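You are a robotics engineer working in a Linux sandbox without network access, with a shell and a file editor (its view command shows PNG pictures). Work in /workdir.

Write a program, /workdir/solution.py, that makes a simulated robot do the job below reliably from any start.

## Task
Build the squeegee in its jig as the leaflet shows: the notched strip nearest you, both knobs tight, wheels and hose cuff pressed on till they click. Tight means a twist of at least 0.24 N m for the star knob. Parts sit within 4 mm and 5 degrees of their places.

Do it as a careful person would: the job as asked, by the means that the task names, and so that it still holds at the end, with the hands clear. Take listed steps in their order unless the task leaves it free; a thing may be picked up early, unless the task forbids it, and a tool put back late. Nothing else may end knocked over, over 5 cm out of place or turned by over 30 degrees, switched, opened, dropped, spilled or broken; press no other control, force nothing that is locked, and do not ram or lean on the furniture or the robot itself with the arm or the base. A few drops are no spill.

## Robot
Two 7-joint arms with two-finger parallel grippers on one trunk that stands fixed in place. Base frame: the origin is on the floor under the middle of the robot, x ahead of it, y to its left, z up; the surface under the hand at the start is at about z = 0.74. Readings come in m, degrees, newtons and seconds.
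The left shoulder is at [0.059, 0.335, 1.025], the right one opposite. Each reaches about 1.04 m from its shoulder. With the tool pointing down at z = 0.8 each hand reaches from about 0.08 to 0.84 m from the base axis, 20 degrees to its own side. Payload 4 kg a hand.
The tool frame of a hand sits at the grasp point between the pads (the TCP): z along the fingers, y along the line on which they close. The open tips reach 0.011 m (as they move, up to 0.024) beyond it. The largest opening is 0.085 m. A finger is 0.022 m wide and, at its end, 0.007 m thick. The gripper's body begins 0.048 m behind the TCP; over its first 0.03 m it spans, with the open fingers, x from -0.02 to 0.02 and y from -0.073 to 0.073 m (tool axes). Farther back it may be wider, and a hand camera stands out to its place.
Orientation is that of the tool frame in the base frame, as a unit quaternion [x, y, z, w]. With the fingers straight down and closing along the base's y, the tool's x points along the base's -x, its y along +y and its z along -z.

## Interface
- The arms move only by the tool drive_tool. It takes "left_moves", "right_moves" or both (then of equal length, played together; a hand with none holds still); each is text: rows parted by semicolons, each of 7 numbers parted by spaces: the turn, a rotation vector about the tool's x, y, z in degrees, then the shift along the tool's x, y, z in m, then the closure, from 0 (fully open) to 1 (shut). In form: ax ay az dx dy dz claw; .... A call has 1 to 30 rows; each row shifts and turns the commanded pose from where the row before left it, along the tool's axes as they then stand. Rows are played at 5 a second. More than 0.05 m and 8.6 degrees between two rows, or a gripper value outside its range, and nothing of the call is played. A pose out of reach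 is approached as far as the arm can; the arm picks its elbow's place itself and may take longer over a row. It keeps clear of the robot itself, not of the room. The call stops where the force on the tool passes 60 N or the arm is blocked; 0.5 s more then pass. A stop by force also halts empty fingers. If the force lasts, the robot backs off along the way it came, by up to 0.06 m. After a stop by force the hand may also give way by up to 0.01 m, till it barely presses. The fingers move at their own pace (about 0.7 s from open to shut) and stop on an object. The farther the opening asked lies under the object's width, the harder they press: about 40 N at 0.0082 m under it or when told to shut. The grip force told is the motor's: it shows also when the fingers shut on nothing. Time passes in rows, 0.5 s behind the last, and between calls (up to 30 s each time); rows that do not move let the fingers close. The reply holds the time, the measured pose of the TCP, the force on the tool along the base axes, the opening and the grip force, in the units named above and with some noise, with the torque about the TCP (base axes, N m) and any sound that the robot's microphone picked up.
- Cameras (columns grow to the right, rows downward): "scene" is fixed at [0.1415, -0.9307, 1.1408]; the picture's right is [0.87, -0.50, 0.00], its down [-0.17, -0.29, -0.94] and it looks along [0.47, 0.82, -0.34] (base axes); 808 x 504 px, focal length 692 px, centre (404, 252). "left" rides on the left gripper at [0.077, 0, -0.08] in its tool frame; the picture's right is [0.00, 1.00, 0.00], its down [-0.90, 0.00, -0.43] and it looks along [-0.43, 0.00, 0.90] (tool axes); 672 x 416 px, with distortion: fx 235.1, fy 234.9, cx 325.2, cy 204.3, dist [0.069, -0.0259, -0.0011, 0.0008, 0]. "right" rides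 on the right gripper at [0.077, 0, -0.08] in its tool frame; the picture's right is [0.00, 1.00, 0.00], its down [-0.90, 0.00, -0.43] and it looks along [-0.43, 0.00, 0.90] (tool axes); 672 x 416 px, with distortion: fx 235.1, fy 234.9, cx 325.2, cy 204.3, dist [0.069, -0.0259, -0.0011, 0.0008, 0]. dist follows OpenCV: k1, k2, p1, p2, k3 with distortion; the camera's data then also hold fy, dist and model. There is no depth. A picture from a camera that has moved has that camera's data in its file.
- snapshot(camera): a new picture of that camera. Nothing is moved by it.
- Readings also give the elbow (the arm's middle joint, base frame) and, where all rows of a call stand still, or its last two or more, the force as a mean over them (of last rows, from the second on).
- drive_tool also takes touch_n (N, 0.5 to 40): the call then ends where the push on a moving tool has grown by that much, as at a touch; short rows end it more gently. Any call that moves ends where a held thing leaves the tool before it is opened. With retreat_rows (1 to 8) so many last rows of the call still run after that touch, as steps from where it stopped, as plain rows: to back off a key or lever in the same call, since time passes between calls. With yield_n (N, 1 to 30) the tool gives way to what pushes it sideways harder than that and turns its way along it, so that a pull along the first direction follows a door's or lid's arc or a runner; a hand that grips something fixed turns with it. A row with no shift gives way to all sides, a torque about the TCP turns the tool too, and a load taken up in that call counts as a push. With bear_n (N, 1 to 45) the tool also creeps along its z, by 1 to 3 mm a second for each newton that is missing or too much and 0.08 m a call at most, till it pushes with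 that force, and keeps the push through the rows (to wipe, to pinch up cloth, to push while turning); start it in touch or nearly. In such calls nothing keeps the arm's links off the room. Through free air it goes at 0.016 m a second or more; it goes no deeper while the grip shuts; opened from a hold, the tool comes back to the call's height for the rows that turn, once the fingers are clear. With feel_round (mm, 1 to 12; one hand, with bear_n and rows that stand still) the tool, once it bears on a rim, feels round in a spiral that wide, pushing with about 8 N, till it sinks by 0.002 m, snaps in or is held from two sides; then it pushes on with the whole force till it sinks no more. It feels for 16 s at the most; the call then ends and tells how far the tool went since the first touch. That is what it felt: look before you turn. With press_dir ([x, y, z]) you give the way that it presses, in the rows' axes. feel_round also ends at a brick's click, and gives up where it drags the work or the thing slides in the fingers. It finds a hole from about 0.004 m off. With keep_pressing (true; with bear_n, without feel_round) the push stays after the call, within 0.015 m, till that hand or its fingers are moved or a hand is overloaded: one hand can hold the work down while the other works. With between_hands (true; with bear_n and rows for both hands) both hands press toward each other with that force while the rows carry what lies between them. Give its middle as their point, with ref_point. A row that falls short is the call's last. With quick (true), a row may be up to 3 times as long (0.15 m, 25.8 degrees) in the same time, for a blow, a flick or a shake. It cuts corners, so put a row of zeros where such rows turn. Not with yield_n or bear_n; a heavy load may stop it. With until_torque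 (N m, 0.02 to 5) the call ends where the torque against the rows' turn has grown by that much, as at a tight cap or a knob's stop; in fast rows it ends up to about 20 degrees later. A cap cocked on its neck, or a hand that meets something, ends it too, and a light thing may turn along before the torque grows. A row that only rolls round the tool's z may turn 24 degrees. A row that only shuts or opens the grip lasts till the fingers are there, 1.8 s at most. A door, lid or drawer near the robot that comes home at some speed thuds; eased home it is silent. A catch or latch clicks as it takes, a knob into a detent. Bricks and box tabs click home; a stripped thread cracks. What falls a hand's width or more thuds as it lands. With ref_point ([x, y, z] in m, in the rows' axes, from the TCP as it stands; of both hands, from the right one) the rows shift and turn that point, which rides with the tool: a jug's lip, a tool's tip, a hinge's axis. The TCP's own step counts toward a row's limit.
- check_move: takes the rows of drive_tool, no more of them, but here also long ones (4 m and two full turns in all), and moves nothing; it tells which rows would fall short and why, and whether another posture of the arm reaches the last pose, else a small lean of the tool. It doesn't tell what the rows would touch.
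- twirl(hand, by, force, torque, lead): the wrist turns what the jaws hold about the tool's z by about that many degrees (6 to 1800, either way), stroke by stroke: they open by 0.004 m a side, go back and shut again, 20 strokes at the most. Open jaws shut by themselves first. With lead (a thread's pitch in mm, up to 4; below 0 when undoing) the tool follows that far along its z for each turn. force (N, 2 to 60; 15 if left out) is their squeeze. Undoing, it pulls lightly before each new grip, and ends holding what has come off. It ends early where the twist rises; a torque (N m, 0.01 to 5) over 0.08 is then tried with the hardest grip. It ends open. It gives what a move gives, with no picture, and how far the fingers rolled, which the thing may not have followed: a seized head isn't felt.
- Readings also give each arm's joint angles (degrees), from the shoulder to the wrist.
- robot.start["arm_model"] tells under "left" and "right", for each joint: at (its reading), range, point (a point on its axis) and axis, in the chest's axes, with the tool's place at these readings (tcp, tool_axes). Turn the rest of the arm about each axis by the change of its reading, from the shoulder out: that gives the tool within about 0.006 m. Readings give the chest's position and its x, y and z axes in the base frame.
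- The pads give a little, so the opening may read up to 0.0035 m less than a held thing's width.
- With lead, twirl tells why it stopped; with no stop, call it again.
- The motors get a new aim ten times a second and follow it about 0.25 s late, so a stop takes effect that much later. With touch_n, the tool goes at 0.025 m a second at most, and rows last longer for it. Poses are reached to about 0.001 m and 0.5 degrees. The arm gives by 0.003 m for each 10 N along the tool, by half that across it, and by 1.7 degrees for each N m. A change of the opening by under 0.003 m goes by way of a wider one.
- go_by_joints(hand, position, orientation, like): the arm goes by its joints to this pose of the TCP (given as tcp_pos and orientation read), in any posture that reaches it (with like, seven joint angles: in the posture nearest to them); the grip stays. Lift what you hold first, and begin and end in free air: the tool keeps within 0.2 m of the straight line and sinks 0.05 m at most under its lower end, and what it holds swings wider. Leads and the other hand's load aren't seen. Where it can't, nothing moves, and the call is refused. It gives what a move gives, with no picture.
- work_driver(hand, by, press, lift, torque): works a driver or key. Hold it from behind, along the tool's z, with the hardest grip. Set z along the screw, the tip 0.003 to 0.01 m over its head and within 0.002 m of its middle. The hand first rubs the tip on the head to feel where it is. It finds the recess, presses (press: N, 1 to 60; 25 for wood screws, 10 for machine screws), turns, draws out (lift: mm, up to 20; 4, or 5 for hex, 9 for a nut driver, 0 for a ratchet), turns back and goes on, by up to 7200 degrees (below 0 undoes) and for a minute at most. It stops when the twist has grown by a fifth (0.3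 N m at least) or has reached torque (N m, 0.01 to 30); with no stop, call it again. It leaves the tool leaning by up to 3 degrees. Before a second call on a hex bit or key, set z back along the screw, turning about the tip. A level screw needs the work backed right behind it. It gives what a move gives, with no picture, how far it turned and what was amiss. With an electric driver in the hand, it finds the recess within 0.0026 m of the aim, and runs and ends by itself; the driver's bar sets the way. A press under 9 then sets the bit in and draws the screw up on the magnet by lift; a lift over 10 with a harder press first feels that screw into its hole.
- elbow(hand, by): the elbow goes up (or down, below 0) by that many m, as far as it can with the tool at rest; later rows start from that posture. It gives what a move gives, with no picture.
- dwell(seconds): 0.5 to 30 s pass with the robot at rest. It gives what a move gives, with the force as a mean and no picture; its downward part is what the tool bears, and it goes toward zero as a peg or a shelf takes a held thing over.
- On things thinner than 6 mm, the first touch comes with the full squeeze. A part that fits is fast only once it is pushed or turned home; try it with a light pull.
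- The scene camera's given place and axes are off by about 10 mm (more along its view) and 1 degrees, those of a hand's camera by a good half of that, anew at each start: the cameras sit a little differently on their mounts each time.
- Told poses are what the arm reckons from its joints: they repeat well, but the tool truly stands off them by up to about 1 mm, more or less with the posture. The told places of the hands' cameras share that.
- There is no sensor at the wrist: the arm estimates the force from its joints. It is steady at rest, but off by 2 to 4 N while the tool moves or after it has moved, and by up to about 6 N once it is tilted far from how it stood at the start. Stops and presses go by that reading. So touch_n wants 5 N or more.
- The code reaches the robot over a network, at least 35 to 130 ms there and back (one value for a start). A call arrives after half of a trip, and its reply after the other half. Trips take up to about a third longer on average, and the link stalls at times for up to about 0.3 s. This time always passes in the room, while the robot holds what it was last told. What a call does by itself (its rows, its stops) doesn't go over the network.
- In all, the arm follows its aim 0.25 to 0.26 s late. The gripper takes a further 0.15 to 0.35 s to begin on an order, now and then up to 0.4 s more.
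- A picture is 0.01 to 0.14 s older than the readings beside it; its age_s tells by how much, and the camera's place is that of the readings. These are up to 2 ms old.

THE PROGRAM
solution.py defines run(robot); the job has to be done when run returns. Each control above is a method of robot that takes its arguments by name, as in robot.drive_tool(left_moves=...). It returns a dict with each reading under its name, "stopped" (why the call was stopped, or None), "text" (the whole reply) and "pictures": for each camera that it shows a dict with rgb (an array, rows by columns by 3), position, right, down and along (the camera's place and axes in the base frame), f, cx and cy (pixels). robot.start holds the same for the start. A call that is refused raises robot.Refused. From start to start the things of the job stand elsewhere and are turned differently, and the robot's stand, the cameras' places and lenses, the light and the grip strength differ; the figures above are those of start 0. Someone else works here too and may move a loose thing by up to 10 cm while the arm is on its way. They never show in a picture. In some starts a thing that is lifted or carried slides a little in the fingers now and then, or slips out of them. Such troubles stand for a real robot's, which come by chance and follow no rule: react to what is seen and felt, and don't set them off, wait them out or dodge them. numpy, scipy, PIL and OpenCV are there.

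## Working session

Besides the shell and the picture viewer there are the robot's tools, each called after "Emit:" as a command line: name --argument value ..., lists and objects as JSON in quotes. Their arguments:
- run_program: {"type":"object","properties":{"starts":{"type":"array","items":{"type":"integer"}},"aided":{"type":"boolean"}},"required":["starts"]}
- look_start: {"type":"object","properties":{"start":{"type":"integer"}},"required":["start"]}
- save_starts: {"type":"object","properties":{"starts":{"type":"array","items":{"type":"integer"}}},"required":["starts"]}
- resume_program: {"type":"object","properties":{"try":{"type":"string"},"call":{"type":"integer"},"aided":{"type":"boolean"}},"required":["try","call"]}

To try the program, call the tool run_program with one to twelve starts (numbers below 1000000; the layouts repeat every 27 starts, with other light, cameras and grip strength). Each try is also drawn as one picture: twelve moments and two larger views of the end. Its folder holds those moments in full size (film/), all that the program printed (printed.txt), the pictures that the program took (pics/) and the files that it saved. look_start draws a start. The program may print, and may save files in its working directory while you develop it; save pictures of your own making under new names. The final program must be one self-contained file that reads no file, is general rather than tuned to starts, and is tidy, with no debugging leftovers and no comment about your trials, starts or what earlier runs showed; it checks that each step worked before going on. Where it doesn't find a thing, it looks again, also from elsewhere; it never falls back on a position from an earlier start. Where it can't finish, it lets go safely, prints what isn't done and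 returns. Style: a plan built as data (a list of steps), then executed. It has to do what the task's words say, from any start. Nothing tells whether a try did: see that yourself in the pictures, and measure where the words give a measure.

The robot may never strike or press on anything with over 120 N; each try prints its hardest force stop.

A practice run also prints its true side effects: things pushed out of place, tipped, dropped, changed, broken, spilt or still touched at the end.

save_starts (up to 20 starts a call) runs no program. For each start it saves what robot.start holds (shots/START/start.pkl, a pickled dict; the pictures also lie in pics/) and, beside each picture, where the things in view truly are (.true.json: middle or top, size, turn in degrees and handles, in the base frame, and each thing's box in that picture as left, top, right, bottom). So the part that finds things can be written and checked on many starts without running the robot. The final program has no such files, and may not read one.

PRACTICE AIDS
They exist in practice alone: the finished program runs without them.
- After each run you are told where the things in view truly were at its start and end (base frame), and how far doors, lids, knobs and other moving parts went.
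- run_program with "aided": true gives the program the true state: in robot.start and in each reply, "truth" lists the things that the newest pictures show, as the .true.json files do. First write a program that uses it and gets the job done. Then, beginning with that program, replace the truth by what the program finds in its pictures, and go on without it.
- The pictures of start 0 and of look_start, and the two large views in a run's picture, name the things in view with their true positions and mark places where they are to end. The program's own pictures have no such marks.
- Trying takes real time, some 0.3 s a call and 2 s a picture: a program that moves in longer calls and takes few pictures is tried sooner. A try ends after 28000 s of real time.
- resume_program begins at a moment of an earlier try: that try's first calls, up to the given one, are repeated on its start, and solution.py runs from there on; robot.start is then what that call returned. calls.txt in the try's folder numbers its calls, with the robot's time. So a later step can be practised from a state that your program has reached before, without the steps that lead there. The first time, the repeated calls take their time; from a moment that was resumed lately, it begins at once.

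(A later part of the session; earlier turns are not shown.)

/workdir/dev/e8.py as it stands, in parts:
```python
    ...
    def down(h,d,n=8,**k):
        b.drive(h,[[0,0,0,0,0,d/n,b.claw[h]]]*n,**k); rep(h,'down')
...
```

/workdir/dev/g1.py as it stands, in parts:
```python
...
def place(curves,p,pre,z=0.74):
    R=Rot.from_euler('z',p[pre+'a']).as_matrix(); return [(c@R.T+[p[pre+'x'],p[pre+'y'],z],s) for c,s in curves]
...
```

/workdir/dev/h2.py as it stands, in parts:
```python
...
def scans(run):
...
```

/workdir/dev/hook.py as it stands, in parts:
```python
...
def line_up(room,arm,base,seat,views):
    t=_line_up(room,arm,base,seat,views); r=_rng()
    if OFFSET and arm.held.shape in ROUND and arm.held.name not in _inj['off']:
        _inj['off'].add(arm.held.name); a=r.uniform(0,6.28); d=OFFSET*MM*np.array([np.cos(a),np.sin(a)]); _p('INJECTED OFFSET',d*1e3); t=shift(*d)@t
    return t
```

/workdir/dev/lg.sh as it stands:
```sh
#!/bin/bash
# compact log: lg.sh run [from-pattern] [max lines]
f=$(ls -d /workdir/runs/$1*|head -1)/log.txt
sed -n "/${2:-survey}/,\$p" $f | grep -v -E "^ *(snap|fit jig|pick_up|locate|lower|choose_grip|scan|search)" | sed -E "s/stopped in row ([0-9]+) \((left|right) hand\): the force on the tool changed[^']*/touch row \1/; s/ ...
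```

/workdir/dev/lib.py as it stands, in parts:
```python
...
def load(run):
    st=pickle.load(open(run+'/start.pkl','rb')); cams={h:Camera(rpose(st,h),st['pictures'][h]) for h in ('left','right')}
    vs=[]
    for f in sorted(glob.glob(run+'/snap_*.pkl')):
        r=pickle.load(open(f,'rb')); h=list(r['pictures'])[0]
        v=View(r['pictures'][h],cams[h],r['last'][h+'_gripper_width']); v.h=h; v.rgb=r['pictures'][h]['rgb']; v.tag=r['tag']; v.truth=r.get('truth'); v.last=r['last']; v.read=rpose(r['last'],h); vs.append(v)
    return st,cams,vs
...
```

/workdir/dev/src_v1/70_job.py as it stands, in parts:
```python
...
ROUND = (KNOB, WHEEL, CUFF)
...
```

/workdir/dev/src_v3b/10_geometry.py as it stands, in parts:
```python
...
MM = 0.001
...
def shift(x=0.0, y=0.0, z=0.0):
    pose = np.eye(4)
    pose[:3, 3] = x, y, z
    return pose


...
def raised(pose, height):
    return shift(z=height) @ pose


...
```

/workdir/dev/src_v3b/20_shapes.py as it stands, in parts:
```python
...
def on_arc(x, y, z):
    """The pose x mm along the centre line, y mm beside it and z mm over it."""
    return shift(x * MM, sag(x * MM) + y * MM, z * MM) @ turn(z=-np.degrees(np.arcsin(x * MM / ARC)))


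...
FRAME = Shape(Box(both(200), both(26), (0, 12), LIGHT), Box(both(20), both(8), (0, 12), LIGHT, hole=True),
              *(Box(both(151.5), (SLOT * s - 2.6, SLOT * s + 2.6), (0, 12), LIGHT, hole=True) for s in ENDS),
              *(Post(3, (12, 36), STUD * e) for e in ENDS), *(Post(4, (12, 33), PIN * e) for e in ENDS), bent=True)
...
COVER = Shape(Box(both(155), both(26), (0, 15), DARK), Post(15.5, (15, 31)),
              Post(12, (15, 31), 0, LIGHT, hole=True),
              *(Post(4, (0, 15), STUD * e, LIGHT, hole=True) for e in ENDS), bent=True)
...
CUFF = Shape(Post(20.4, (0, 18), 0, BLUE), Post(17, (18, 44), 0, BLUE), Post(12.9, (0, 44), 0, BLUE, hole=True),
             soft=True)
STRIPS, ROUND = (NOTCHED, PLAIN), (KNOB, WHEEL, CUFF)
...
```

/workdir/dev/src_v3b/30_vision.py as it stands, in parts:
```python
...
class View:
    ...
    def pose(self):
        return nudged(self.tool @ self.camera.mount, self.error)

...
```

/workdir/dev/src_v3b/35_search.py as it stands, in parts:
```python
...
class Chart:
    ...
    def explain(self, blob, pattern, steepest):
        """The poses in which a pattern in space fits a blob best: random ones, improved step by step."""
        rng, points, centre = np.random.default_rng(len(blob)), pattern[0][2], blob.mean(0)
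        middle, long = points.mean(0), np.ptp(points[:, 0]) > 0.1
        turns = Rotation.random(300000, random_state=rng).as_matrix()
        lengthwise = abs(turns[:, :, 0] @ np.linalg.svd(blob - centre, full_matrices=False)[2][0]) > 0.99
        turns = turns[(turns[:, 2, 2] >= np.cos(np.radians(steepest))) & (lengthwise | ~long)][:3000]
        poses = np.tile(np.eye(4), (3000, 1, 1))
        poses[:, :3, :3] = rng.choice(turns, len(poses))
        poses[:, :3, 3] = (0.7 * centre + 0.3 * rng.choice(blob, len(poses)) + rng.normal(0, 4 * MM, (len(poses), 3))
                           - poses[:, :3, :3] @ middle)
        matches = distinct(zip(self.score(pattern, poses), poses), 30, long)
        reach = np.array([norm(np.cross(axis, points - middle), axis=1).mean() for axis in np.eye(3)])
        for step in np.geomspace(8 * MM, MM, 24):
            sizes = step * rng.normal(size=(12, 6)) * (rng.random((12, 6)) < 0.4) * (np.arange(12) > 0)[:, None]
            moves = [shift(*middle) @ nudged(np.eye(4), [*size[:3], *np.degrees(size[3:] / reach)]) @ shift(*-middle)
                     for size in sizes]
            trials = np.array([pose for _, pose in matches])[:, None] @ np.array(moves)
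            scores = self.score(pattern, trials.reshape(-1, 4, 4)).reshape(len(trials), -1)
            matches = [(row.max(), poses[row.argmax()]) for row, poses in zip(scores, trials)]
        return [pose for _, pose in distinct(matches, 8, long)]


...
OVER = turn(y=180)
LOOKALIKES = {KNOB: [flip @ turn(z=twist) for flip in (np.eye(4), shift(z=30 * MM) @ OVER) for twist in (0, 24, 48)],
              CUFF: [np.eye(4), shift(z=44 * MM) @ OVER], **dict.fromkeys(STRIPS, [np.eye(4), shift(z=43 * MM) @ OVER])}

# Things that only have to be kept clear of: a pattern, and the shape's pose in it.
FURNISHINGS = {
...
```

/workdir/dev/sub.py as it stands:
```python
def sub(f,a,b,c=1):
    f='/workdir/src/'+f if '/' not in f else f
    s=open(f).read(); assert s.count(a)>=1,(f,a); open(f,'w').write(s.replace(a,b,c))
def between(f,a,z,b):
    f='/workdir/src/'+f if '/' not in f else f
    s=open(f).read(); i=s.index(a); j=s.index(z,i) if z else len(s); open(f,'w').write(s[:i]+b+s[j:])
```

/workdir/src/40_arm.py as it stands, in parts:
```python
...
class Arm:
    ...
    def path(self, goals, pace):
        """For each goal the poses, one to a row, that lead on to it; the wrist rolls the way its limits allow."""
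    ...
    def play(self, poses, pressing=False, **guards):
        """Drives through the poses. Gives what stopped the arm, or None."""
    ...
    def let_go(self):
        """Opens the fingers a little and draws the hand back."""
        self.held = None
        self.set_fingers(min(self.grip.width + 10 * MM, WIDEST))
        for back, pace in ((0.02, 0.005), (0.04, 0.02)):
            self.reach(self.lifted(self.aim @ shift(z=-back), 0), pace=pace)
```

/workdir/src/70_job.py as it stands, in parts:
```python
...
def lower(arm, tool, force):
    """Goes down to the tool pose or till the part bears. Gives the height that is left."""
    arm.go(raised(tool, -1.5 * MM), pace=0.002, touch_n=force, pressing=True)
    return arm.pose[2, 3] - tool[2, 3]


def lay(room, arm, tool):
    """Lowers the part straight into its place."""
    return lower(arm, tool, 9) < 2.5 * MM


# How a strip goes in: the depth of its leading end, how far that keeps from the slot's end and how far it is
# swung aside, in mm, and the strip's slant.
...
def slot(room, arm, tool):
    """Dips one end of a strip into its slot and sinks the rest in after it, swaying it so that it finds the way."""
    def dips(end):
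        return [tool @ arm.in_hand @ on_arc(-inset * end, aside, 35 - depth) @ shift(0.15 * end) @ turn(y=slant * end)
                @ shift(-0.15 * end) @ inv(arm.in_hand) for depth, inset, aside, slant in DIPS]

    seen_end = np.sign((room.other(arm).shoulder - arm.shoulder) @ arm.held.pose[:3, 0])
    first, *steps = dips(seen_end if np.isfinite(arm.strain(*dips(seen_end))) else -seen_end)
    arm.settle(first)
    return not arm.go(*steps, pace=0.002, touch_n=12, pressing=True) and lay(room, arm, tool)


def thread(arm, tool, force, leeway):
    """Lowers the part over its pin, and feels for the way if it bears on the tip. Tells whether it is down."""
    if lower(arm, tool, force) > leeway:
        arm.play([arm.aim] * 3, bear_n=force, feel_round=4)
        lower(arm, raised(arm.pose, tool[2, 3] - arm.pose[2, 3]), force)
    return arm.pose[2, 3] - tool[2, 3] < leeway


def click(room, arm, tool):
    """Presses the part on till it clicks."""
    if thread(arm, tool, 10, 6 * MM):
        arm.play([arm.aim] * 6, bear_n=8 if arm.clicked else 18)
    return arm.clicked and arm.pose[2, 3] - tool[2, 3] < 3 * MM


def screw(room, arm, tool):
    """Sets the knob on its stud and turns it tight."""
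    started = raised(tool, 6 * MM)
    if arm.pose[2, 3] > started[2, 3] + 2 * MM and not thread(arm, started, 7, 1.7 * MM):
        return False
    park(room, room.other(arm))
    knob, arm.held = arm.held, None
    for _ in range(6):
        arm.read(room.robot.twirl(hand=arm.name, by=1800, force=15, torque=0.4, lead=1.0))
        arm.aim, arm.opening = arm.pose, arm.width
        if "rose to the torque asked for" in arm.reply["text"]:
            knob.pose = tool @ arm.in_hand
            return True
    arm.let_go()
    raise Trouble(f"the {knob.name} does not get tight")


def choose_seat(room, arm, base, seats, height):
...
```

```bash
cd /workdir; dev/lg.sh 022_start53 "put_in cover" 400 | grep -v -E "fit (first|second|cuff|plain|notched)" | head -90; cat dev/h2.py; cat dev/crop.py
```

```text
 put_in cover (t=492.7)
 take cover (t=492.7)
 fit cover 0.91 moved [-0.24 1.08 0.04 -0.24 0.02 0.06] at [ 585.22 -199.76 755.58] err [ 0.22 -1.76 0.58]
 -> right [ 560.47 -210.05 763.07 179.01 0.24 0.01] cost 2.5 True open 0.064 []
 close_on right cover (t=510.6)
 fit cover 0.73 moved [ 1.02 -0.91 -0.09 -0.18 0.02 -0.07] at [ 584.19 -198.92 755.6 ] err [-0.81 -0.92 0.6 ]
 bring_in right cover (t=517.9)
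 TROUBLE the cover slipped out of the fingers
 TROUBLE the cover slipped out of the fingers
 TROUBLE the cover slipped out of the fingers
 withdraw (t=520.3)
 [276 right t=521.4] [ 560.2 -210.2 793.9] F [-0.9, 2.1, 0.5] w 0.0 ['stopped in row 1 (right hand): the held thing left the tool; the commanded pose 
 take_stock (t=580.2)
 fit cover 0.55 moved [ 2.76 0.4 0. -0. -0. 0.47] at [ 589.15 -200.38 755.5 ] err [ 4.15 -0.38 0.5 ]
 fit cover 0.27 moved [-0.41 -0.31 -7.58 0.25 -0.48 0.63] at [ 584.96 -198.06 779.52] err [-0.04 1.94 24.52]
 fit cover 0.31 moved [-2.11 -2.4 2.68 -2.39 -2.35 0.72] at [ 578.69 -201.04 756.91] err [-6.31 -1.04 1.91]
 fit cover 0.31 moved [ 6.36 7.37 -7.03 12.71 0.9 -0.28] at [ 593.08 -203.97 769.84] err [ 8.08 -3.97 14.84]
 fit cover 0.15 moved [ 1.86 0.35 0.41 4.45 -0.47 -0.7 ] at [ 576.86 -215.48 753.02] err [ -8.14 -15.48 -1.98]
 fit cover 0.04 moved [ 0.26 0.3 -1.26 -0.76 1.6 -0.45] at [ 620.13 -211.47 755.41] err [ 35.13 -11.47 0.41]
 fit cover 0.16 moved [ 0.61 -5.58 -8.57 -3.09 -0.17 0.58] at [ 604.15 -201.14 786.83] err [19.15 -1.14 31.83]
 fit cover 0.15 moved [-1.48 0.07 -0. 1.46 0.04 0.15] at [ 587.72 -220.78 774.98] err [ 2.72 -20.78 19.98]
 fit cover 0.14 moved [ 2.5 0.54 1.69 1.04 1. -0.02] at [ 557.42 -214.45 790.45] err [-27.58 -14.45 35.45]
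 fit cover 0.07 moved [-0.24 1.08 0.62 5.77 -1.47 -0.69] at [ 623.25 -218.71 801.31] err [ 38.25 -18.71 46.31]
 fit cover 0.08 moved [ 1.07 0. -0.61 -1.57 -0.31 0.28] at [ 828.27 -285.65 763.29] err [243.27 -85.65 8.29]
 fit cover 0.12 moved [ 0.56 1.49 -0.4 -2.62 -1. 0.59] at [ 825.6 -271.99 769.95] err [240.6 -71.99 14.95]
 fit cover 0.14 moved [-1.05 -0.44 1.39 0.47 0.37 -0.36] at [ 832.7 -256.96 763.75] err [247.7 -56.96 8.75]
 fit cover 0.07 moved [ 0.33 -2.55 2.78 -1.18 2.23 -0.06] at [391.88 157.29 799.16] err [-193.12 357.29 44.16]
 fit cover 0.06 moved [-0.22 -0.05 3.66 2.56 1.25 -0.51] at [389.93 98.03 781.29] err [-195.07 298.03 26.29]
 fit cover 0.08 moved [-1.39 -0.36 -0.92 -3.81 2.29 -0.57] at [ 406.82 -167.21 831.72] err [-178.18 32.79 76.72]
 fit cover 0.11 moved [ 0.94 0.17 0.58 -2.65 2.07 -0.17] at [393.94 167.34 780.76] err [-191.06 367.34 25.76]
 fit cover 0.07 moved [-1.9 4.42 2.41 9.62 -1.94 0.97] at [400.64 69.64 808.92] err [-184.36 269.64 53.92]
 fit cover 0.08 moved [-0.41 5.64 -0.29 15.12 0.74 0.02] at [392.68 -4.34 796.15] err [-192.32 195.66 41.15]
 fit cover 0.07 moved [ 0.74 -2.25 1.62 -3.32 -0.74 0.01] at [399.65 154.97 802.37] err [-185.35 354.97 47.37]
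 fit cover 0.06 moved [ 0.99 0.89 -4.18 6.75 -0.68 0.29] at [ 402.99 -136.97 811.45] err [-182.01 63.03 56.45]
 install cover (t=580.2)
 misfit [459.32 44. ] [299.8 -65.91 -44. 0. 0. -86.76]
 put_in cover (t=580.2)
 take cover (t=580.2)
 fit cover 0.94 moved [ 3.54 0.82 0.13 -0.25 0.03 -0.32] at [ 585.72 -201.48 755.67] err [ 0.72 -1.48 0.67]
 -> right [ 561.28 -212.53 763.08 -179.24 0.25 0.02] cost 2.5 True open 0.064 []
 close_on right cover (t=616.6)
 fit cover 0.72 moved [ 1.2 -1.02 -0.33 -0.2 -0.02 -0.09] at [ 584.48 -200.58 755.38] err [-0.52 -0.58 0.38]
 bring_in right cover (t=624.8)
 [323 right t=627.6] [ 560.9 -211.9 793.3] F [1.0, 0.2, -3.0] w 0.0 ['stopped in row 6 (right hand): the held thing left the tool; the commanded pose 
 TROUBLE the cover slipped out of the fingers
 TROUBLE the cover slipped out of the fingers
 TROUBLE the cover slipped out of the fingers
 withdraw (t=627.6)
 take_stock (t=677.7)
 fit cover 0.41 moved [-0.09 -1.34 0. -0. 0. 0.51] at [ 579.8 -203.48 755.5 ] err [-7.2 -0.48 0.5 ]
 fit cover 0.30 moved [ 0.11 -1.16 -8.52 -2.03 0.1 -0.29] at [ 585.25 -200.26 777.74] err [-1.75 2.74 22.74]
 fit cover 0.66 moved [-3.2 -2.35 2.94 -2.32 -0.56 0.78] at [ 582.76 -203.43 757.22] err [-4.24 -0.43 2.22]
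 fit cover 0.27 moved [ 3.63 4.52 -3.63 8.2 0.56 0.2 ] at [ 592.4 -208.19 773.3 ] err [ 5.4 -5.19 18.3 ]
 fit cover 0.19 moved [ 2.16 0.03 1.45 -1.98 0.68 -0.13] at [ 580.53 -218.02 762.83] err [ -6.47 -15.02 7.83]
 fit cover 0.05 moved [-0.37 0.36 -2.62 3.64 0.81 0.31] at [ 620.31 -216.4 751.99] err [ 33.31 -13.4 -3.01]
 fit cover 0.08 moved [ 3.64 -0.08 1.04 -5.11 1.27 2.5 ] at [ 614.52 -201.67 756.44] err [27.52 1.33 1.44]
 fit cover 0.26 moved [-1.73 -4.41 -3.17 -5.66 -1.15 1.47] at [ 580.35 -192.27 773.72] err [-6.65 10.73 18.72]
 fit cover 0.09 moved [ 1.5 0.45 0.81 2.28 2.02 -0.88] at [ 625. -225.84 785.84] err [ 38. -22.84 30.84]
 fit cover 0.10 moved [ 6.74 6.26 4.54 -4.11 0.18 1.63] at [ 826.64 -269.63 758.8 ] err [239.64 -66.63 3.8 ]
 fit cover 0.07 moved [ 2.38 1.38 1.36 -7.54 -0.24 0.75] at [ 832.29 -263.09 756.78] err [245.29 -60.09 1.78]
 fit cover 0.08 moved [ 4.38 -0.72 -0.61 -2.9 0.24 1.26] at [ 824.52 -275.41 757.64] err [237.52 -72.41 2.64]
 fit cover 0.08 moved [ 1.82 -0.85 -1.77 6.62 -1.11 3.88] at [ 833.7 -271.7 744.92] err [246.7 -68.7 -10.08]
 fit cover 0.05 moved [-0.76 0.31 -1.07 2.82 0.26 0.29] at [ 839.74 -263.25 755.34] err [252.74 -60.25 0.34]
 fit cover 0.08 moved [-0.95 -1.38 0.31 -0.15 0.98 1.6 ] at [ 832.41 -267.2 755.27] err [245.41 -64.2 0.27]
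 fit cover 0.15 moved [-1.15 -4.96 -3. 3.3 0.24 -1.27] at [615.92 49.15 762.43] err [ 28.92 252.15 7.43]
 fit cover 0.23 moved [-0.27 3.96 0.49 1.52 0.37 0.83] at [618.76 58.46 778.29] err [ 31.76 261.46 23.29]
 fit cover 0.35 moved [-0.4 1.14 0.98 0.94 0.49 0.05] at [617.68 95.31 782.1 ] err [ 30.68 298.31 27.1 ]
 fit cover 0.34 moved [ 0.47 1.06 -3.08 -5.33 0.99 0.94] at [617.78 54.67 768.63] err [ 30.78 257.67 13.63]
 fit cover 0.30 moved [ 1.89 2.03 1. 2.81 -0.14 -0.98] at [619.35 87.26 772.38] err [ 32.35 290.26 17.38]
 fit cover 0.14 moved [ 0.24 -2.83 -0.15 0.34 0.48 -0.55] at [608.32 120.86 782.7 ] err [ 21.32 323.86 27.7 ]
 fit cover 0.23 moved [-0.74 -0.35 -3.57 -5.25 0.27 -0.25] at [619.7 41.33 771.17] err [ 32.7 244.33 16.17]
 fit cover 0.23 moved [-1.33 1.14 -2.04 -2.17 -1.67 -0.49] at [621.95 92.3 773.95] err [ 34.95 295.3 18.95]
 install cover (t=677.7)
 misfit [465.68 44.49] [302.65 -72.41 -42.41 -0. 1.15 -88.45]
 put_in cover (t=677.7)
 take cover (t=677.7)
 fit cover 0.73 moved [-3.93 0.75 -1.16 -1.03 -0.67 0.42] at [ 586.84 -204.33 756.28] err [-0.16 -1.33 1.28]
 -> right [ 587.23 -214.73 763.77 -177.79 1.75 0.09] cost 0.0 True open 0.064 []
 close_on right cover (t=707.8)
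 fit cover 0.73 moved [ 0.72 -0.56 -0.25 0.27 0.25 -0.05] at [ 586.04 -203.72 756.34] err [-0.96 -0.72 1.34]
 set_down right (t=714.4)
 take cover (t=732.5)
 fit cover 0.88 moved [-1.54 0.61 -0.35 -1.17 -0.04 0.04] at [ 509.33 -121.47 756.16] err [ 0.33 -1.47 1.16]
 -> left [ 500.35 -126.69 763.67 120.14 1.58 -0.02] cost 0.0 True open 0.064 []
 close_on left cover (t=746.1)
 fit cover 0.88 moved [ 1.01 0.47 -0.4 0.06 0.37 0.07] at [ 508.39 -120.72 756.07] err [-0.61 -0.72 1.07]
 bring_in left cover (t=754.1)
 INJECTED DROP cover [557.14 -36.62 855.93]
 TROUBLE the cover slipped out of the fingers
 TROUBLE the cover slipped out of the fingers
# offline take_stock on recorded scans: h2.py RUN [which scan index]
import sys,time; sys.path.insert(0,'/workdir/dev')
from show import *
import show
def scans(run):
    N=len(glob.glob(rundir(run)+'/snap_*.pkl')); out=[]; prev=False
    for n in range(1,N+1):
        r=pickle.load(open(rundir(run)+'/snap_%03d.pkl'%n,'rb'))
        if r['tag']=='scan':
            h=list(r['pictures'])[0]
            if not prev or (h=='left' and lasth=='right'): out.append([])
            out[-1].append(n); lasth=h
        prev=r['tag']=='scan'
    return out,N
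def truth(vs):
    T={}
    for v in vs:
        for y in v.r.get('truth') or []: T[y['name']+str(np.round(y['centre'],3))]=np.array(y['centre'])
    return T
def test(run,which):
    S,N=scans(run); ns=S[which]
    nxt=min(ns[-1]+1,N)
    vs=[snap(run,n) for n in ns]; room=room_at(run,nxt if which==0 else ns[0])
    if which==0:
        for v in vs: v.camera=room.arms[v.h=='right'].camera
        for p in room.things.values(): p.pose=None
        for a in room.arms: a.camera.remount(a.camera.told)
    else: room.handled=set(GRIPS)
    T=truth(vs); jig=room.things['jig']
    room.built=[t for t in room.loose if t.pose is not None and which and any(j.part==t.name and room.things[j.base].pose is not None and sits(t,room.things[j.base].pose@j.seat) for _,_,*js in PLAN for j in js)]
    show.scan=lambda room: vs
    show.look=lambda *a:[]; show.park=lambda *a:0
    t0=time.time(); take_stock(room,vs) if which else survey(room); out=[]
    for t in room.loose:
        key=t.name.replace('first ','').replace('second ','').replace(' strip',' rubber'); tt=[c for n,c in T.items() if key in n and 'carton' not in n]
        if t.pose is None: out.append('%s:NONE'%t.name); continue
        e=min((norm(t.middle-c) for c in tt),default=-1)*1e3
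        if e>3 or e<0 or t.pose[2,2]<.995: out.append('%s:%.0fmm tilt%.0f'%(t.name,e,angle_between(t.pose[:3,2],UP)))
    print(run,which,len(vs),'loose',len(room.loose),'%.0fs'%(time.time()-t0),out,flush=True); return room,vs
if __name__=='__main__':
    for a in sys.argv[1:]:
        run,w=a.split(':'); test(run,int(w))
# crop.py RUN:x,y,z:first-last[:halfsize mm] ... -> crops of the best views of a point (mm), one row per argument
import sys; sys.path.insert(0,'/workdir/dev')
from show import *
rows=[]
for a in sys.argv[1:]:
    run,p,rg,*h=a.split(':'); p=np.array(eval(p))*MM; lo,hi=map(int,rg.split('-')); h=float(h[0])*MM if h else .04
    vs=[(n,snap(run,n)) for n in range(lo,hi+1)]; vs=[(n,v) for n,v in vs if v.shows(v.project(p[None]))[0]]; vs.sort(key=lambda x:norm(x[1].pose[:3,3]-p)); ims=[]
    for n,v in vs[:5]:
        c=v.project(p[None])[0]; s=int(h*235/norm(v.pose[:3,3]-p)*2.4); im=cv2.getRectSubPix(v.rgb[:,:,::-1].copy(),(s,s),tuple(map(float,c))); im=cv2.resize(im,(250,250),interpolation=cv2.INTER_CUBIC); cv2.putText(im,str(n),(3,18),0,.6,(0,255,255),1); ims.append(im)
    rows.append(np.hstack(ims+[np.zeros((250,250,3),np.uint8)]*(5-len(ims))))
cv2.imwrite('/workdir/dev/m.png',np.vstack(rows))
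```

```bash
cd /workdir; python3 - <<'E'
import sys; sys.path.insert(0,'dev')
from h2 import *
S,N=scans('022_start53'); print(S,N)
E
python3 dev/crop.py "022_start53:585,-200,755:95-108:180" "022_start53:554,-37,792:127-140:180"
```

```text
[[1, 2, 3, 4, 5, 6, 7, 8, 9, 10, 11, 12, 13, 14], [24, 25, 26, 27, 28, 29, 30, 31, 32, 33, 34, 35, 36, 37], [41, 42, 43, 44, 45, 46, 47, 48, 49, 50, 51, 52, 53, 54], [90, 91, 92, 93, 94, 95, 96, 97, 98, 99, 100, 101, 102, 103], [107, 108, 109, 110, 111, 112, 113, 114, 115, 116, 117, 118, 119, 120], [127, 128, 129, 130, 131, 132, 133, 134, 135, 136, 137, 138, 139, 140], [141, 142, 143, 144, 145, 146, 147, 148, 149, 150, 151, 152, 153, 154]] 154
```

View /workdir/dev/m.png

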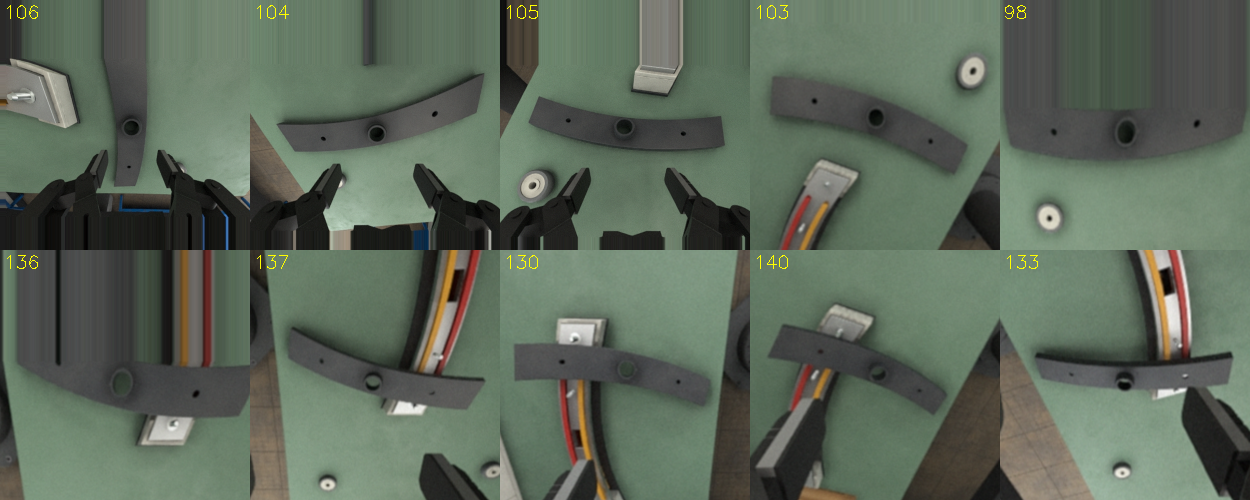

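```bash
cd /workdir; python3 - <<'E'
import sys; sys.path.insert(0,'dev')
from sub import *
sub('35_search.py','''        poses = np.tile(np.eye(4), (3000, 1, 1))
''','''        if not len(turns):
            return []
        poses = np.tile(np.eye(4), (3000, 1, 1))
''')
sub('35_search.py','''              CUFF: [np.eye(4), shift(z=44 * MM) @ OVER], **dict.fromkeys(STRIPS, [np.eye(4), shift(z=43 * MM) @ OVER])}''','''              CUFF: [np.eye(4), shift(z=44 * MM) @ OVER],
              **dict.fromkeys(STRIPS, [np.eye(4), shift(z=43 * MM) @ OVER]),
              **dict.fromkeys((FRAME, COVER), [on_arc(x, 0, 0) for x in (0, -9, 9)])}''')
E
(python3 dev/h2.py 022_start53:3 022_start53:5 & python3 dev/h2.py 022_start53:4 022_start53:6; wait); dev/lg.sh 022_start51 "put_in first knob" 400 | grep -v -E "fit .* (0\.[0-7][0-9]) moved" | grep -v -E "fit (second|cuff|plain|notched|first wheel)" | head -60
```

```text
022_start53 3 14 loose 6 86s ['first knob:3mm tilt0', 'second knob:4mm tilt0']
022_start53 4 14 loose 6 88s ['first knob:3mm tilt0', 'second knob:4mm tilt0']
022_start53 5 14 loose 6 56s ['cover:1mm tilt16', 'first knob:3mm tilt0', 'second knob:4mm tilt0']
022_start53 6 14 loose 6 67s ['cover:1mm tilt16', 'first knob:3mm tilt0', 'second knob:4mm tilt0']
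 put_in first knob (t=608.2)
 take first knob (t=608.2)
 fit first knob 0.90 moved [2.43 0.74 0.12 0.05 0.01 1.04] at [ 565.77 -551.02 751.62] err [-0.23 -0.02 0.62]
 fit first knob 0.91 moved [ 2.53 -0.29 0.13 0.04 0.02 -22.45] at [ 565.73 -551. 751.63] err [-0.27 0. 0.63]
 fit first knob 0.90 moved [ 2.2 -1.32 0.11 0.01 -0.06 24.48] at [ 564.12 -551.27 751.61] err [-1.88 -0.27 0.61]
 -> right [ 565.39 -553.81 772.48 -170.01 -0. -0.04] cost 0.0 True open 0.043 []
 close_on right first knob (t=631.3)
 fit first knob 0.84 moved [ 0.34 -0.37 -0.25 -0.01 -0.02 -0.26] at [ 566.21 -550.86 751.38] err [0.21 0.14 0.38]
 misfit [356.82 59.06] [356.01 -24.12 -59.06 -0.67 -0.1 162.84]
 bring_in right first knob (t=639.0)
 TROUBLE the first knob slipped out of the fingers
 TROUBLE the first knob slipped out of the fingers
 TROUBLE the first knob slipped out of the fingers
 withdraw (t=642.4)
 [316 right t=643.3] [ 566. -553.8 847. ] F [-2.1, 3.6, 0.7] w 0.0 ['stopped in row 1 (right hand): the held thing left the tool; the commanded pose i
 take_stock (t=697.9)
 install first knob (t=697.9)
 put_in first knob (t=697.9)
 take first knob (t=697.9)
 fit first knob 0.91 moved [ 2.34 1.42 0.22 -0.03 -0.03 0.89] at [ 463.93 -567.78 751.72] err [0.93 0.22 0.72]
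 fit first knob 0.91 moved [ 2.75 0.38 0.24 -0.04 -0.06 -22.68] at [ 463.91 -567.73 751.74] err [0.91 0.27 0.74]
 -> right [ 462.27 -567.04 772.59 -164.2 -0. 0.07] cost 0.0 True open 0.043 []
 close_on right first knob (t=748.6)
 fit first knob 0.83 moved [-0.49 -0.38 -0.28 -0.01 -0.01 -0.25] at [ 463.72 -568.32 751.46] err [ 0.72 -0.32 0.46]
 TROUBLE the fingers did not get round the first knob
 TROUBLE the fingers did not get round the first knob
 TROUBLE the fingers did not get round the first knob
 TROUBLE the fingers did not get round the first knob
 withdraw (t=760.2)
 take_stock (t=810.5)
```

```bash
cd /workdir; grep -n -A8 "close_on right first knob (t=748" runs/022_start51/log.txt | cut -c1-200; sed -n '/^ *3[0-9][0-9]/p' runs/022_start51/calls.txt | sed -n '55,75p' | cut -c1-200; ls runs/022_start51 | grep -v snap_; dev/lg.sh 022_start51 "take_stock (t=810" 400 | grep -v -E "fit .* (0\.[0-7][0-9]) moved" | grep -v -E "fit (cuff|plain|notched|first wheel|second wheel)" | head -40
```

```text
633:       close_on right first knob (t=748.6 cpu=147)
634-         snap 109 right call 358
635-         fit first knob 0.83 moved [-0.49 -0.38 -0.28 -0.01 -0.01 -0.25] at [ 463.72 -568.32  751.46] err [ 0.72 -0.32  0.46]
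636-         TROUBLE the fingers did not get round the first knob
637-       TROUBLE the fingers did not get round the first knob
638-     TROUBLE the fingers did not get round the first knob
639-   TROUBLE the fingers did not get round the first knob
640- withdraw (t=760.2 cpu=147)
641- scan (t=762.5 cpu=147)
354 741.9 s drive_tool
355 742.0 s snapshot
356 744.0 s drive_tool
357 748.6 s drive_tool
358 748.7 s snapshot
359 750.6 s drive_tool
360 751.5 s drive_tool
361 752.3 s drive_tool
362 754.8 s drive_tool
363 756.2 s drive_tool
364 758.0 s drive_tool
365 760.2 s drive_tool
366 762.5 s drive_tool
367 764.2 s drive_tool
368 764.4 s snapshot
369 766.1 s drive_tool
370 766.3 s snapshot
371 769.0 s drive_tool
372 769.1 s snapshot
373 770.9 s drive_tool
374 771.0 s snapshot
calls.txt
end.pkl
film
film.png
log.txt
pics
printed.txt
solution.py
start.pkl
 take_stock (t=810.5)
 install first knob (t=810.5)
 put_in first knob (t=810.5)
 take first knob (t=810.5)
 fit first knob 0.93 moved [ 2.81 1.44 -0.11 0.03 0.05 1.16] at [ 460.28 -664.72 751.39] err [2.28 1.28 0.39]
 fit first knob 0.93 moved [ 3.16 0.24 -0.1 0.07 0.06 -22.39] at [ 460.22 -664.66 751.4 ] err [2.22 1.34 0.4 ]
 fit first knob 0.91 moved [ 2.92 -1.14 -0.11 0.05 0.02 24.61] at [ 458.73 -664.14 751.39] err [0.73 1.86 0.39]
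 -> right [ 460.28 -666.42 772.36 -128.53 0.07 -0.05] cost 0.0 True open 0.043 []
 close_on right first knob (t=856.4)
 fit first knob 0.83 moved [-1.57 -0.66 -0.08 0.05 -0.06 -0.23] at [ 459.27 -666.1 751.44] err [ 1.27 -0.1 0.44]
 misfit [498.3 59.44] [ 485.44 -112.46 -59.44 -0.05 0.2 132.01]
 bring_in right first knob (t=862.1)
 line_up right cover (t=874.6)
 fit first knob 0.84 moved [ 0.06 -0.09 0.59 0.39 -0.28 -0.08] at [ 647.01 -203.81 839.24] err [ 2.01 -0.81 -0.76]
 fit first knob 0.84 moved [-0.31 -0.38 0.11 0.32 0.05 -0.07] at [ 646.95 -204.34 839.35] err [ 1.95 -1.34 -0.65]
 -> in hand [-0.25 -0.46 0.7 0.72 -0.22 -0.15] move [ -0.42 0.87 -28.85 0. -0. -0. ]
 screw right (t=876.6)
 thread right (t=876.6)
 [418 right t=878.2] [ 646.8 -205. 836.6] F [0.1, 0.1, 2.1] w 0.0315 []
 -> left -0.1
 -> True
 [419 left t=882.8] [459.9 500.4 999.5] F [-1.7, -0.7, 0.8] w 0.0853 []
 [420 twirl right t=949.4] [ 646.2 -202. 834.6] F [0.3, 0.8, 1.5] w 0.0473 ['fingers rolled: 940.0', 'strokes: 6']
 [421 twirl right t=1010.5] [ 646.3 -202.3 833.3] F [0.3, 1.9, 1.5] w 0.0473 ['fingers rolled: 720.0', 'strokes: 5']
 [422 twirl right t=1065.5] [ 647. -204.3 832.2] F [-0.6, 0.0, -1.5] w 0.0477 ['fingers rolled: 501.0', 'strokes: 5', 'stopped: the twist at the wrist
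 -> True
 fit first knob 0.89 moved [ 1.11 -0.73 -0.09 -0.25 0.36 15.35] at [ 647.09 -202.32 810.4 ] err [ 1.09 -0.32 0.4 ]
 fit first knob 0.89 moved [ 0.67 -1.1 -0.09 -0.17 0.52 -8.53] at [ 647.07 -202.34 810.4 ] err [ 1.07 -0.34 0.4 ]
 misfit [1.39 0.1 ] [ -0.65 1.14 -0.1 -0.1 0.31 165.44]
 install second knob (t=1088.4)
 put_in second knob (t=1088.4)
 take second knob (t=1088.4)
 -> right [ 598.04 -572.65 778.39 159.59 2.51 -9.21] cost 5.4 False open 0.045 []
 close_on right second knob (t=1103.5)
 fit second knob 0.82 moved [ 0.37 -0.32 -0.22 -0.03 0.06 -1.55] at [ 589.91 -567.53 752.06] err [ 0.91 0.47 -1.94]
 set_down right (t=1109.7)
 take second knob (t=1129.5)
 fit second knob 0.91 moved [ 0.64 -0.02 0.56 0.04 -0. -1.4 ] at [ 599.8 -573.4 751.6] err [-1.2 2.6 0.6]
 fit second knob 0.91 moved [ 0.59 -0.29 0.58 0.02 0.01 -24.91] at [ 599.79 -573.38 751.62] err [-1.21 2.62 0.62]
 fit second knob 0.91 moved [ 0.44 -0.47 0.59 0.02 -0.05 22.32] at [ 598.57 -574.57 751.63] err [-2.43 1.43 0.63]
```

```bash
cd /workdir; python3 - <<'E'
import sys; sys.path.insert(0,'dev')
from sub import *
between('70_job.py','def lay(room','# How a strip goes in','''def thread(arm, tool, force, leeway):
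    """Lowers the part into its place, and feels for the way if it bears on something. Tells whether it is down."""
    if lower(arm, tool, force) > leeway:
        arm.play([arm.aim] * 3, bear_n=force, feel_round=4)
        lower(arm, raised(arm.pose, tool[2, 3] - arm.pose[2, 3]), force)
    return arm.pose[2, 3] - tool[2, 3] < leeway


def lay(room, arm, tool):
    """Lays the part down in its place."""
    return thread(arm, tool, 9, 2.5 * MM)


''')
between('70_job.py','''def thread(arm, tool, force, leeway):
    """Lowers the part over its pin''','def click','')
sub('70_job.py','pressing=True) and lay(room, arm, tool)','pressing=True) and lower(arm, tool, 9) < 2.5 * MM')
sub('70_job.py','''            return True
    arm.let_go()
''','''            return True
        if "nothing" in arm.reply["text"]:
            break
    arm.let_go()
''')
sub('/workdir/dev/hook.py',"arm.held.shape in ROUND and","arm.held.shape not in STRIPS and")
E
dev/build.sh 'OFFSET=2.2; TRIES=3; PLAN=[PLAN[0],PLAN[1],PLAN[4]]'; python3 - <<'E'
import pickle,glob
r=pickle.load(open('/workdir/runs/022_start39/snap_100.pkl','rb')); print(r['last']['text'])
E
grep -h "twirl" runs/022_start52/log.txt | head -3
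```

```text
1767 solution.py
t: 1062.2
left_tcp_pos: [0.4614, 0.4994, 0.9996]
left_orientation: [0.818, -0.575, 0.0, 0.001]
left_contact_force: [-1.6, 3.2, 1.7]
left_moment: [-0.36, -0.19, -0.14]
left_gripper_width: 0.0852
left_grasp_force: 0.0
left_joint angles: [3.6, 21.9, 38.0, 92.1, -14.1, 70.9, 107.2]
left_elbow: [0.2211, 0.3269, 1.4139]
right_tcp_pos: [0.5386, -0.3335, 1.0709]
right_orientation: [0.708, 0.706, 0.003, 0.001]
right_contact_force: [1.7, -0.8, -0.8]
right_moment: [0.19, 0.2, 0.05]
right_gripper_width: 0.0852
right_grasp_force: 0.1
right_joint angles: [-3.4, 23.1, -4.4, 72.7, 1.6, 83.9, 89.0]
right_elbow: [0.2242, -0.345, 1.4119]
right joints allow a turn about the tool's z of: [310.0, -130.0]
chest position: [0.0001, 0.0001, 1.0248]
chest axes: [[1.0, 0.0, 0.0], [0.0, 1.0, 0.0], [0.0, 0.0, 1.0]]
         [391 twirl right t=767.4] [ 695.4 -154.4  845.7] F [2.0, -0.2, 0.0] w 0.0 ['fingers rolled: 170.0', 'strokes: 2', 'stopped: the grip shut on nothing']
         [392 twirl right t=769.6] [ 695.4 -154.4  845.7] F [1.5, 0.1, -0.5] w 0.0 ['fingers rolled: 0.0', 'strokes: 0', 'stopped: the jaws are shut, and hold nothing']
         [393 twirl right t=771.7] [ 695.4 -154.4  845.7] F [1.6, 0.4, -0.1] w 0.0 ['fingers rolled: 0.0', 'strokes: 0', 'stopped: the jaws are shut, and hold nothing']
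```

Emit:
run_program --starts '[28,33,35,53,34,36]' --aided true

```text
start 28: the program ran to its end; ended at 233 s after 122 calls; force stops 0; side effects: none; picture: runs/023_start28/film.png
truly, at the start (base frame, m): squeegee frame middle [0.464, 0.053, 0.758], turned -74.0 degrees; notched rubber strip middle [0.535, 0.493, 0.761], turned 157.0 degrees; plain rubber strip middle [0.521, 0.367, 0.767], turned -3.0 degrees; squeegee cover middle [0.537, -0.239, 0.755], turned 175.0 degrees; star knob middle [0.577, -0.411, 0.751], turned 120.0 degrees; star knob middle [0.814, -0.373, 0.751], turned -10.0 degrees; bumper wheel middle [0.74, -0.229, 0.747], turned 105.0 degrees; bumper wheel middle [0.452, -0.363, 0.747], turned -106.0 degrees; hose cuff middle [0.672, 0.136, 0.762], turned 56.0 degrees; strip rack middle [0.52, 0.343, 0.752], turned -3.0 degrees; leaflet middle [0.857, 0.14, 0.873], turned -86.0 degrees
truly, at the end (base frame, m): squeegee frame middle [0.587, 0.041, 0.79], turned -90.0 degrees; notched rubber strip middle [0.535, 0.493, 0.761], turned 157.0 degrees; plain rubber strip middle [0.521, 0.367, 0.767], turned -3.0 degrees; squeegee cover middle [0.594, 0.042, 0.799], turned -90.0 degrees; star knob middle [0.577, -0.411, 0.751], turned 120.0 degrees; star knob middle [0.814, -0.373, 0.751], turned -10.0 degrees; bumper wheel middle [0.74, -0.229, 0.747], turned 105.0 degrees; bumper wheel middle [0.452, -0.363, 0.747], turned -106.0 degrees; hose cuff middle [0.672, 0.136, 0.762], turned 56.0 degrees; strip rack middle [0.52, 0.343, 0.752], turned -3.0 degrees; leaflet middle [0.857, 0.14, 0.873], turned -86.0 degrees
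The squeegee is built.
calls 122 pictures 38 t 232.9 cpu 39

start 33: the program ran to its end; ended at 218 s after 112 calls; force stops 0; side effects: none; picture: runs/023_start33/film.png
truly, at the start (base frame, m): squeegee frame middle [0.498, 0.076, 0.758], turned -90.0 degrees; notched rubber strip middle [0.758, 0.187, 0.761], turned 90.0 degrees; plain rubber strip middle [0.635, 0.557, 0.761], turned -13.0 degrees; squeegee cover middle [0.626, -0.249, 0.755], turned 164.0 degrees; star knob middle [0.581, 0.01, 0.751], turned 77.0 degrees; star knob middle [0.736, -0.413, 0.751], turned 76.0 degrees; bumper wheel middle [0.545, -0.485, 0.747], turned -8.0 degrees; bumper wheel middle [0.42, -0.329, 0.747], turned -160.0 degrees; hose cuff middle [0.696, 0.234, 0.762], turned 124.0 degrees; strip rack middle [0.595, 0.349, 0.752], turned 0.0 degrees
truly, at the end (base frame, m): squeegee frame middle [0.638, 0.04, 0.79], turned -90.0 degrees; notched rubber strip middle [0.758, 0.187, 0.761], turned 90.0 degrees; plain rubber strip middle [0.635, 0.557, 0.761], turned -13.0 degrees; squeegee cover middle [0.646, 0.041, 0.799], turned -90.0 degrees; star knob middle [0.581, 0.01, 0.751], turned 77.0 degrees; star knob middle [0.736, -0.413, 0.751], turned 76.0 degrees; bumper wheel middle [0.545, -0.485, 0.747], turned -8.0 degrees; bumper wheel middle [0.42, -0.329, 0.747], turned -160.0 degrees; hose cuff middle [0.696, 0.234, 0.762], turned 124.0 degrees; strip rack middle [0.595, 0.349, 0.752], turned 0.0 degrees; leaflet middle [0.918, 0.004, 0.873], turned -88.0 degrees
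The squeegee is built.
calls 112 pictures 36 t 217.9 cpu 39

start 35: the program ran to its end; ended at 218 s after 111 calls; force stops 0; side effects: none; picture: runs/023_start35/film.png
truly, at the start (base frame, m): squeegee frame middle [0.506, 0.12, 0.758], turned -81.0 degrees; notched rubber strip middle [0.519, 0.407, 0.767], turned -19.0 degrees; plain rubber strip middle [0.537, 0.458, 0.767], turned -19.0 degrees; squeegee cover middle [0.558, -0.192, 0.755], turned -174.0 degrees; star knob middle [0.635, -0.068, 0.751], turned 6.0 degrees; star knob middle [0.353, -0.152, 0.751], turned 129.0 degrees; bumper wheel middle [0.595, -0.37, 0.747], turned -15.0 degrees; bumper wheel middle [0.666, -0.004, 0.747], turned -92.0 degrees; hose cuff middle [0.388, 0.587, 0.762], turned 25.0 degrees; strip rack middle [0.529, 0.436, 0.752], turned -19.0 degrees
truly, at the end (base frame, m): squeegee frame middle [0.588, 0.091, 0.79], turned -90.0 degrees; notched rubber strip middle [0.519, 0.407, 0.767], turned -19.0 degrees; plain rubber strip middle [0.537, 0.458, 0.767], turned -19.0 degrees; squeegee cover middle [0.596, 0.092, 0.799], turned -90.0 degrees; star knob middle [0.635, -0.068, 0.751], turned 6.0 degrees; star knob middle [0.353, -0.152, 0.751], turned 129.0 degrees; bumper wheel middle [0.595, -0.37, 0.747], turned -15.0 degrees; bumper wheel middle [0.666, -0.004, 0.747], turned -92.0 degrees; hose cuff middle [0.388, 0.587, 0.762], turned 25.0 degrees; strip rack middle [0.529, 0.436, 0.752], turned -19.0 degrees; leaflet middle [0.887, 0.031, 0.873], turned -97.0 degrees
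The squeegee is built.
calls 111 pictures 36 t 218.0 cpu 39

start 53: the program ran to its end; ended at 230 s after 111 calls; force stops 0; side effects: none; picture: runs/023_start53/film.png
truly, at the start (base frame, m): squeegee frame middle [0.52, 0.093, 0.758], turned -98.0 degrees; notched rubber strip middle [0.553, 0.47, 0.761], turned 12.0 degrees; plain rubber strip middle [0.62, 0.616, 0.761], turned 165.0 degrees; squeegee cover middle [0.585, -0.198, 0.755], turned -179.0 degrees; star knob middle [0.724, -0.41, 0.751], turned -116.0 degrees; star knob middle [0.895, -0.152, 0.751], turned 158.0 degrees; bumper wheel middle [0.476, -0.313, 0.747], turned 97.0 degrees; bumper wheel middle [0.844, -0.269, 0.747], turned 3.0 degrees; hose cuff middle [0.715, 0.272, 0.762], turned -120.0 degrees; strip rack middle [0.595, 0.399, 0.752], turned 0.0 degrees
truly, at the end (base frame, m): squeegee frame middle [0.639, 0.09, 0.79], turned -90.0 degrees; notched rubber strip middle [0.553, 0.47, 0.761], turned 12.0 degrees; plain rubber strip middle [0.62, 0.616, 0.761], turned 165.0 degrees; squeegee cover middle [0.647, 0.089, 0.799], turned -90.0 degrees; star knob middle [0.724, -0.41, 0.751], turned -116.0 degrees; star knob middle [0.895, -0.152, 0.751], turned 158.0 degrees; bumper wheel middle [0.476, -0.313, 0.747], turned 97.0 degrees; bumper wheel middle [0.844, -0.269, 0.747], turned 3.0 degrees; hose cuff middle [0.715, 0.272, 0.762], turned -120.0 degrees; leaflet middle [0.926, 0.189, 0.873], turned -91.0 degrees
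The squeegee is built.
calls 111 pictures 36 t 229.5 cpu 41

start 34: the program ran to its end; ended at 227 s after 108 calls; force stops 0; side effects: none; picture: runs/023_start34/film.png
truly, at the start (base frame, m): squeegee frame middle [0.511, 0.02, 0.758], turned 101.0 degrees; notched rubber strip middle [0.651, 0.296, 0.767], turned -6.0 degrees; plain rubber strip middle [0.656, 0.349, 0.767], turned -6.0 degrees; squeegee cover middle [0.558, -0.28, 0.755], turned 177.0 degrees; star knob middle [0.503, -0.469, 0.751], turned -20.0 degrees; star knob middle [0.75, -0.274, 0.751], turned 168.0 degrees; bumper wheel middle [0.64, -0.385, 0.747], turned 69.0 degrees; bumper wheel middle [0.865, -0.354, 0.747], turned 82.0 degrees; hose cuff middle [0.626, 0.484, 0.762], turned 106.0 degrees; strip rack middle [0.654, 0.326, 0.752], turned -6.0 degrees
truly, at the end (base frame, m): squeegee frame middle [0.638, -0.01, 0.79], turned -90.0 degrees; notched rubber strip middle [0.651, 0.296, 0.767], turned -6.0 degrees; plain rubber strip middle [0.656, 0.349, 0.767], turned -6.0 degrees; squeegee cover middle [0.645, -0.011, 0.799], turned -90.0 degrees; star knob middle [0.503, -0.469, 0.751], turned -20.0 degrees; star knob middle [0.75, -0.274, 0.751], turned 168.0 degrees; bumper wheel middle [0.64, -0.385, 0.747], turned 69.0 degrees; bumper wheel middle [0.865, -0.354, 0.747], turned 82.0 degrees; hose cuff middle [0.626, 0.484, 0.762], turned 106.0 degrees; strip rack middle [0.654, 0.326, 0.752], turned -6.0 degrees; leaflet middle [0.924, -0.062, 0.873], turned -89.0 degrees
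The squeegee is built.
calls 108 pictures 36 t 227.1 cpu 40

start 36: the program ran to its end; ended at 221 s after 108 calls; force stops 0; side effects: none; picture: runs/023_start36/film.png
truly, at the start (base frame, m): squeegee frame middle [0.377, -0.065, 0.758], turned 92.0 degrees; notched rubber strip middle [0.583, 0.443, 0.761], turned 180.0 degrees; plain rubber strip middle [0.646, 0.015, 0.761], turned -91.0 degrees; squeegee cover middle [0.471, -0.372, 0.755], turned -168.0 degrees; star knob middle [0.678, -0.569, 0.751], turned 122.0 degrees; star knob middle [0.678, -0.297, 0.751], turned -173.0 degrees; bumper wheel middle [0.548, -0.514, 0.747], turned 94.0 degrees; bumper wheel middle [0.41, -0.515, 0.747], turned -42.0 degrees; hose cuff middle [0.667, 0.223, 0.762], turned 41.0 degrees; strip rack middle [0.495, 0.249, 0.752], turned 0.0 degrees; leaflet middle [0.825, -0.108, 0.873], turned -87.0 degrees
truly, at the end (base frame, m): squeegee frame middle [0.537, -0.059, 0.79], turned -90.0 degrees; notched rubber strip middle [0.583, 0.443, 0.761], turned 180.0 degrees; plain rubber strip middle [0.646, 0.015, 0.761], turned -91.0 degrees; squeegee cover middle [0.544, -0.058, 0.799], turned -90.0 degrees; star knob middle [0.678, -0.569, 0.751], turned 122.0 degrees; star knob middle [0.678, -0.297, 0.751], turned -173.0 degrees; bumper wheel middle [0.548, -0.514, 0.747], turned 94.0 degrees; bumper wheel middle [0.41, -0.515, 0.747], turned -42.0 degrees; hose cuff middle [0.667, 0.223, 0.762], turned 41.0 degrees; strip rack middle [0.495, 0.249, 0.752], turned 0.0 degrees; leaflet middle [0.825, -0.108, 0.873], turned -87.0 degrees
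The squeegee is built.
calls 108 pictures 36 t 221.1 cpu 39
```

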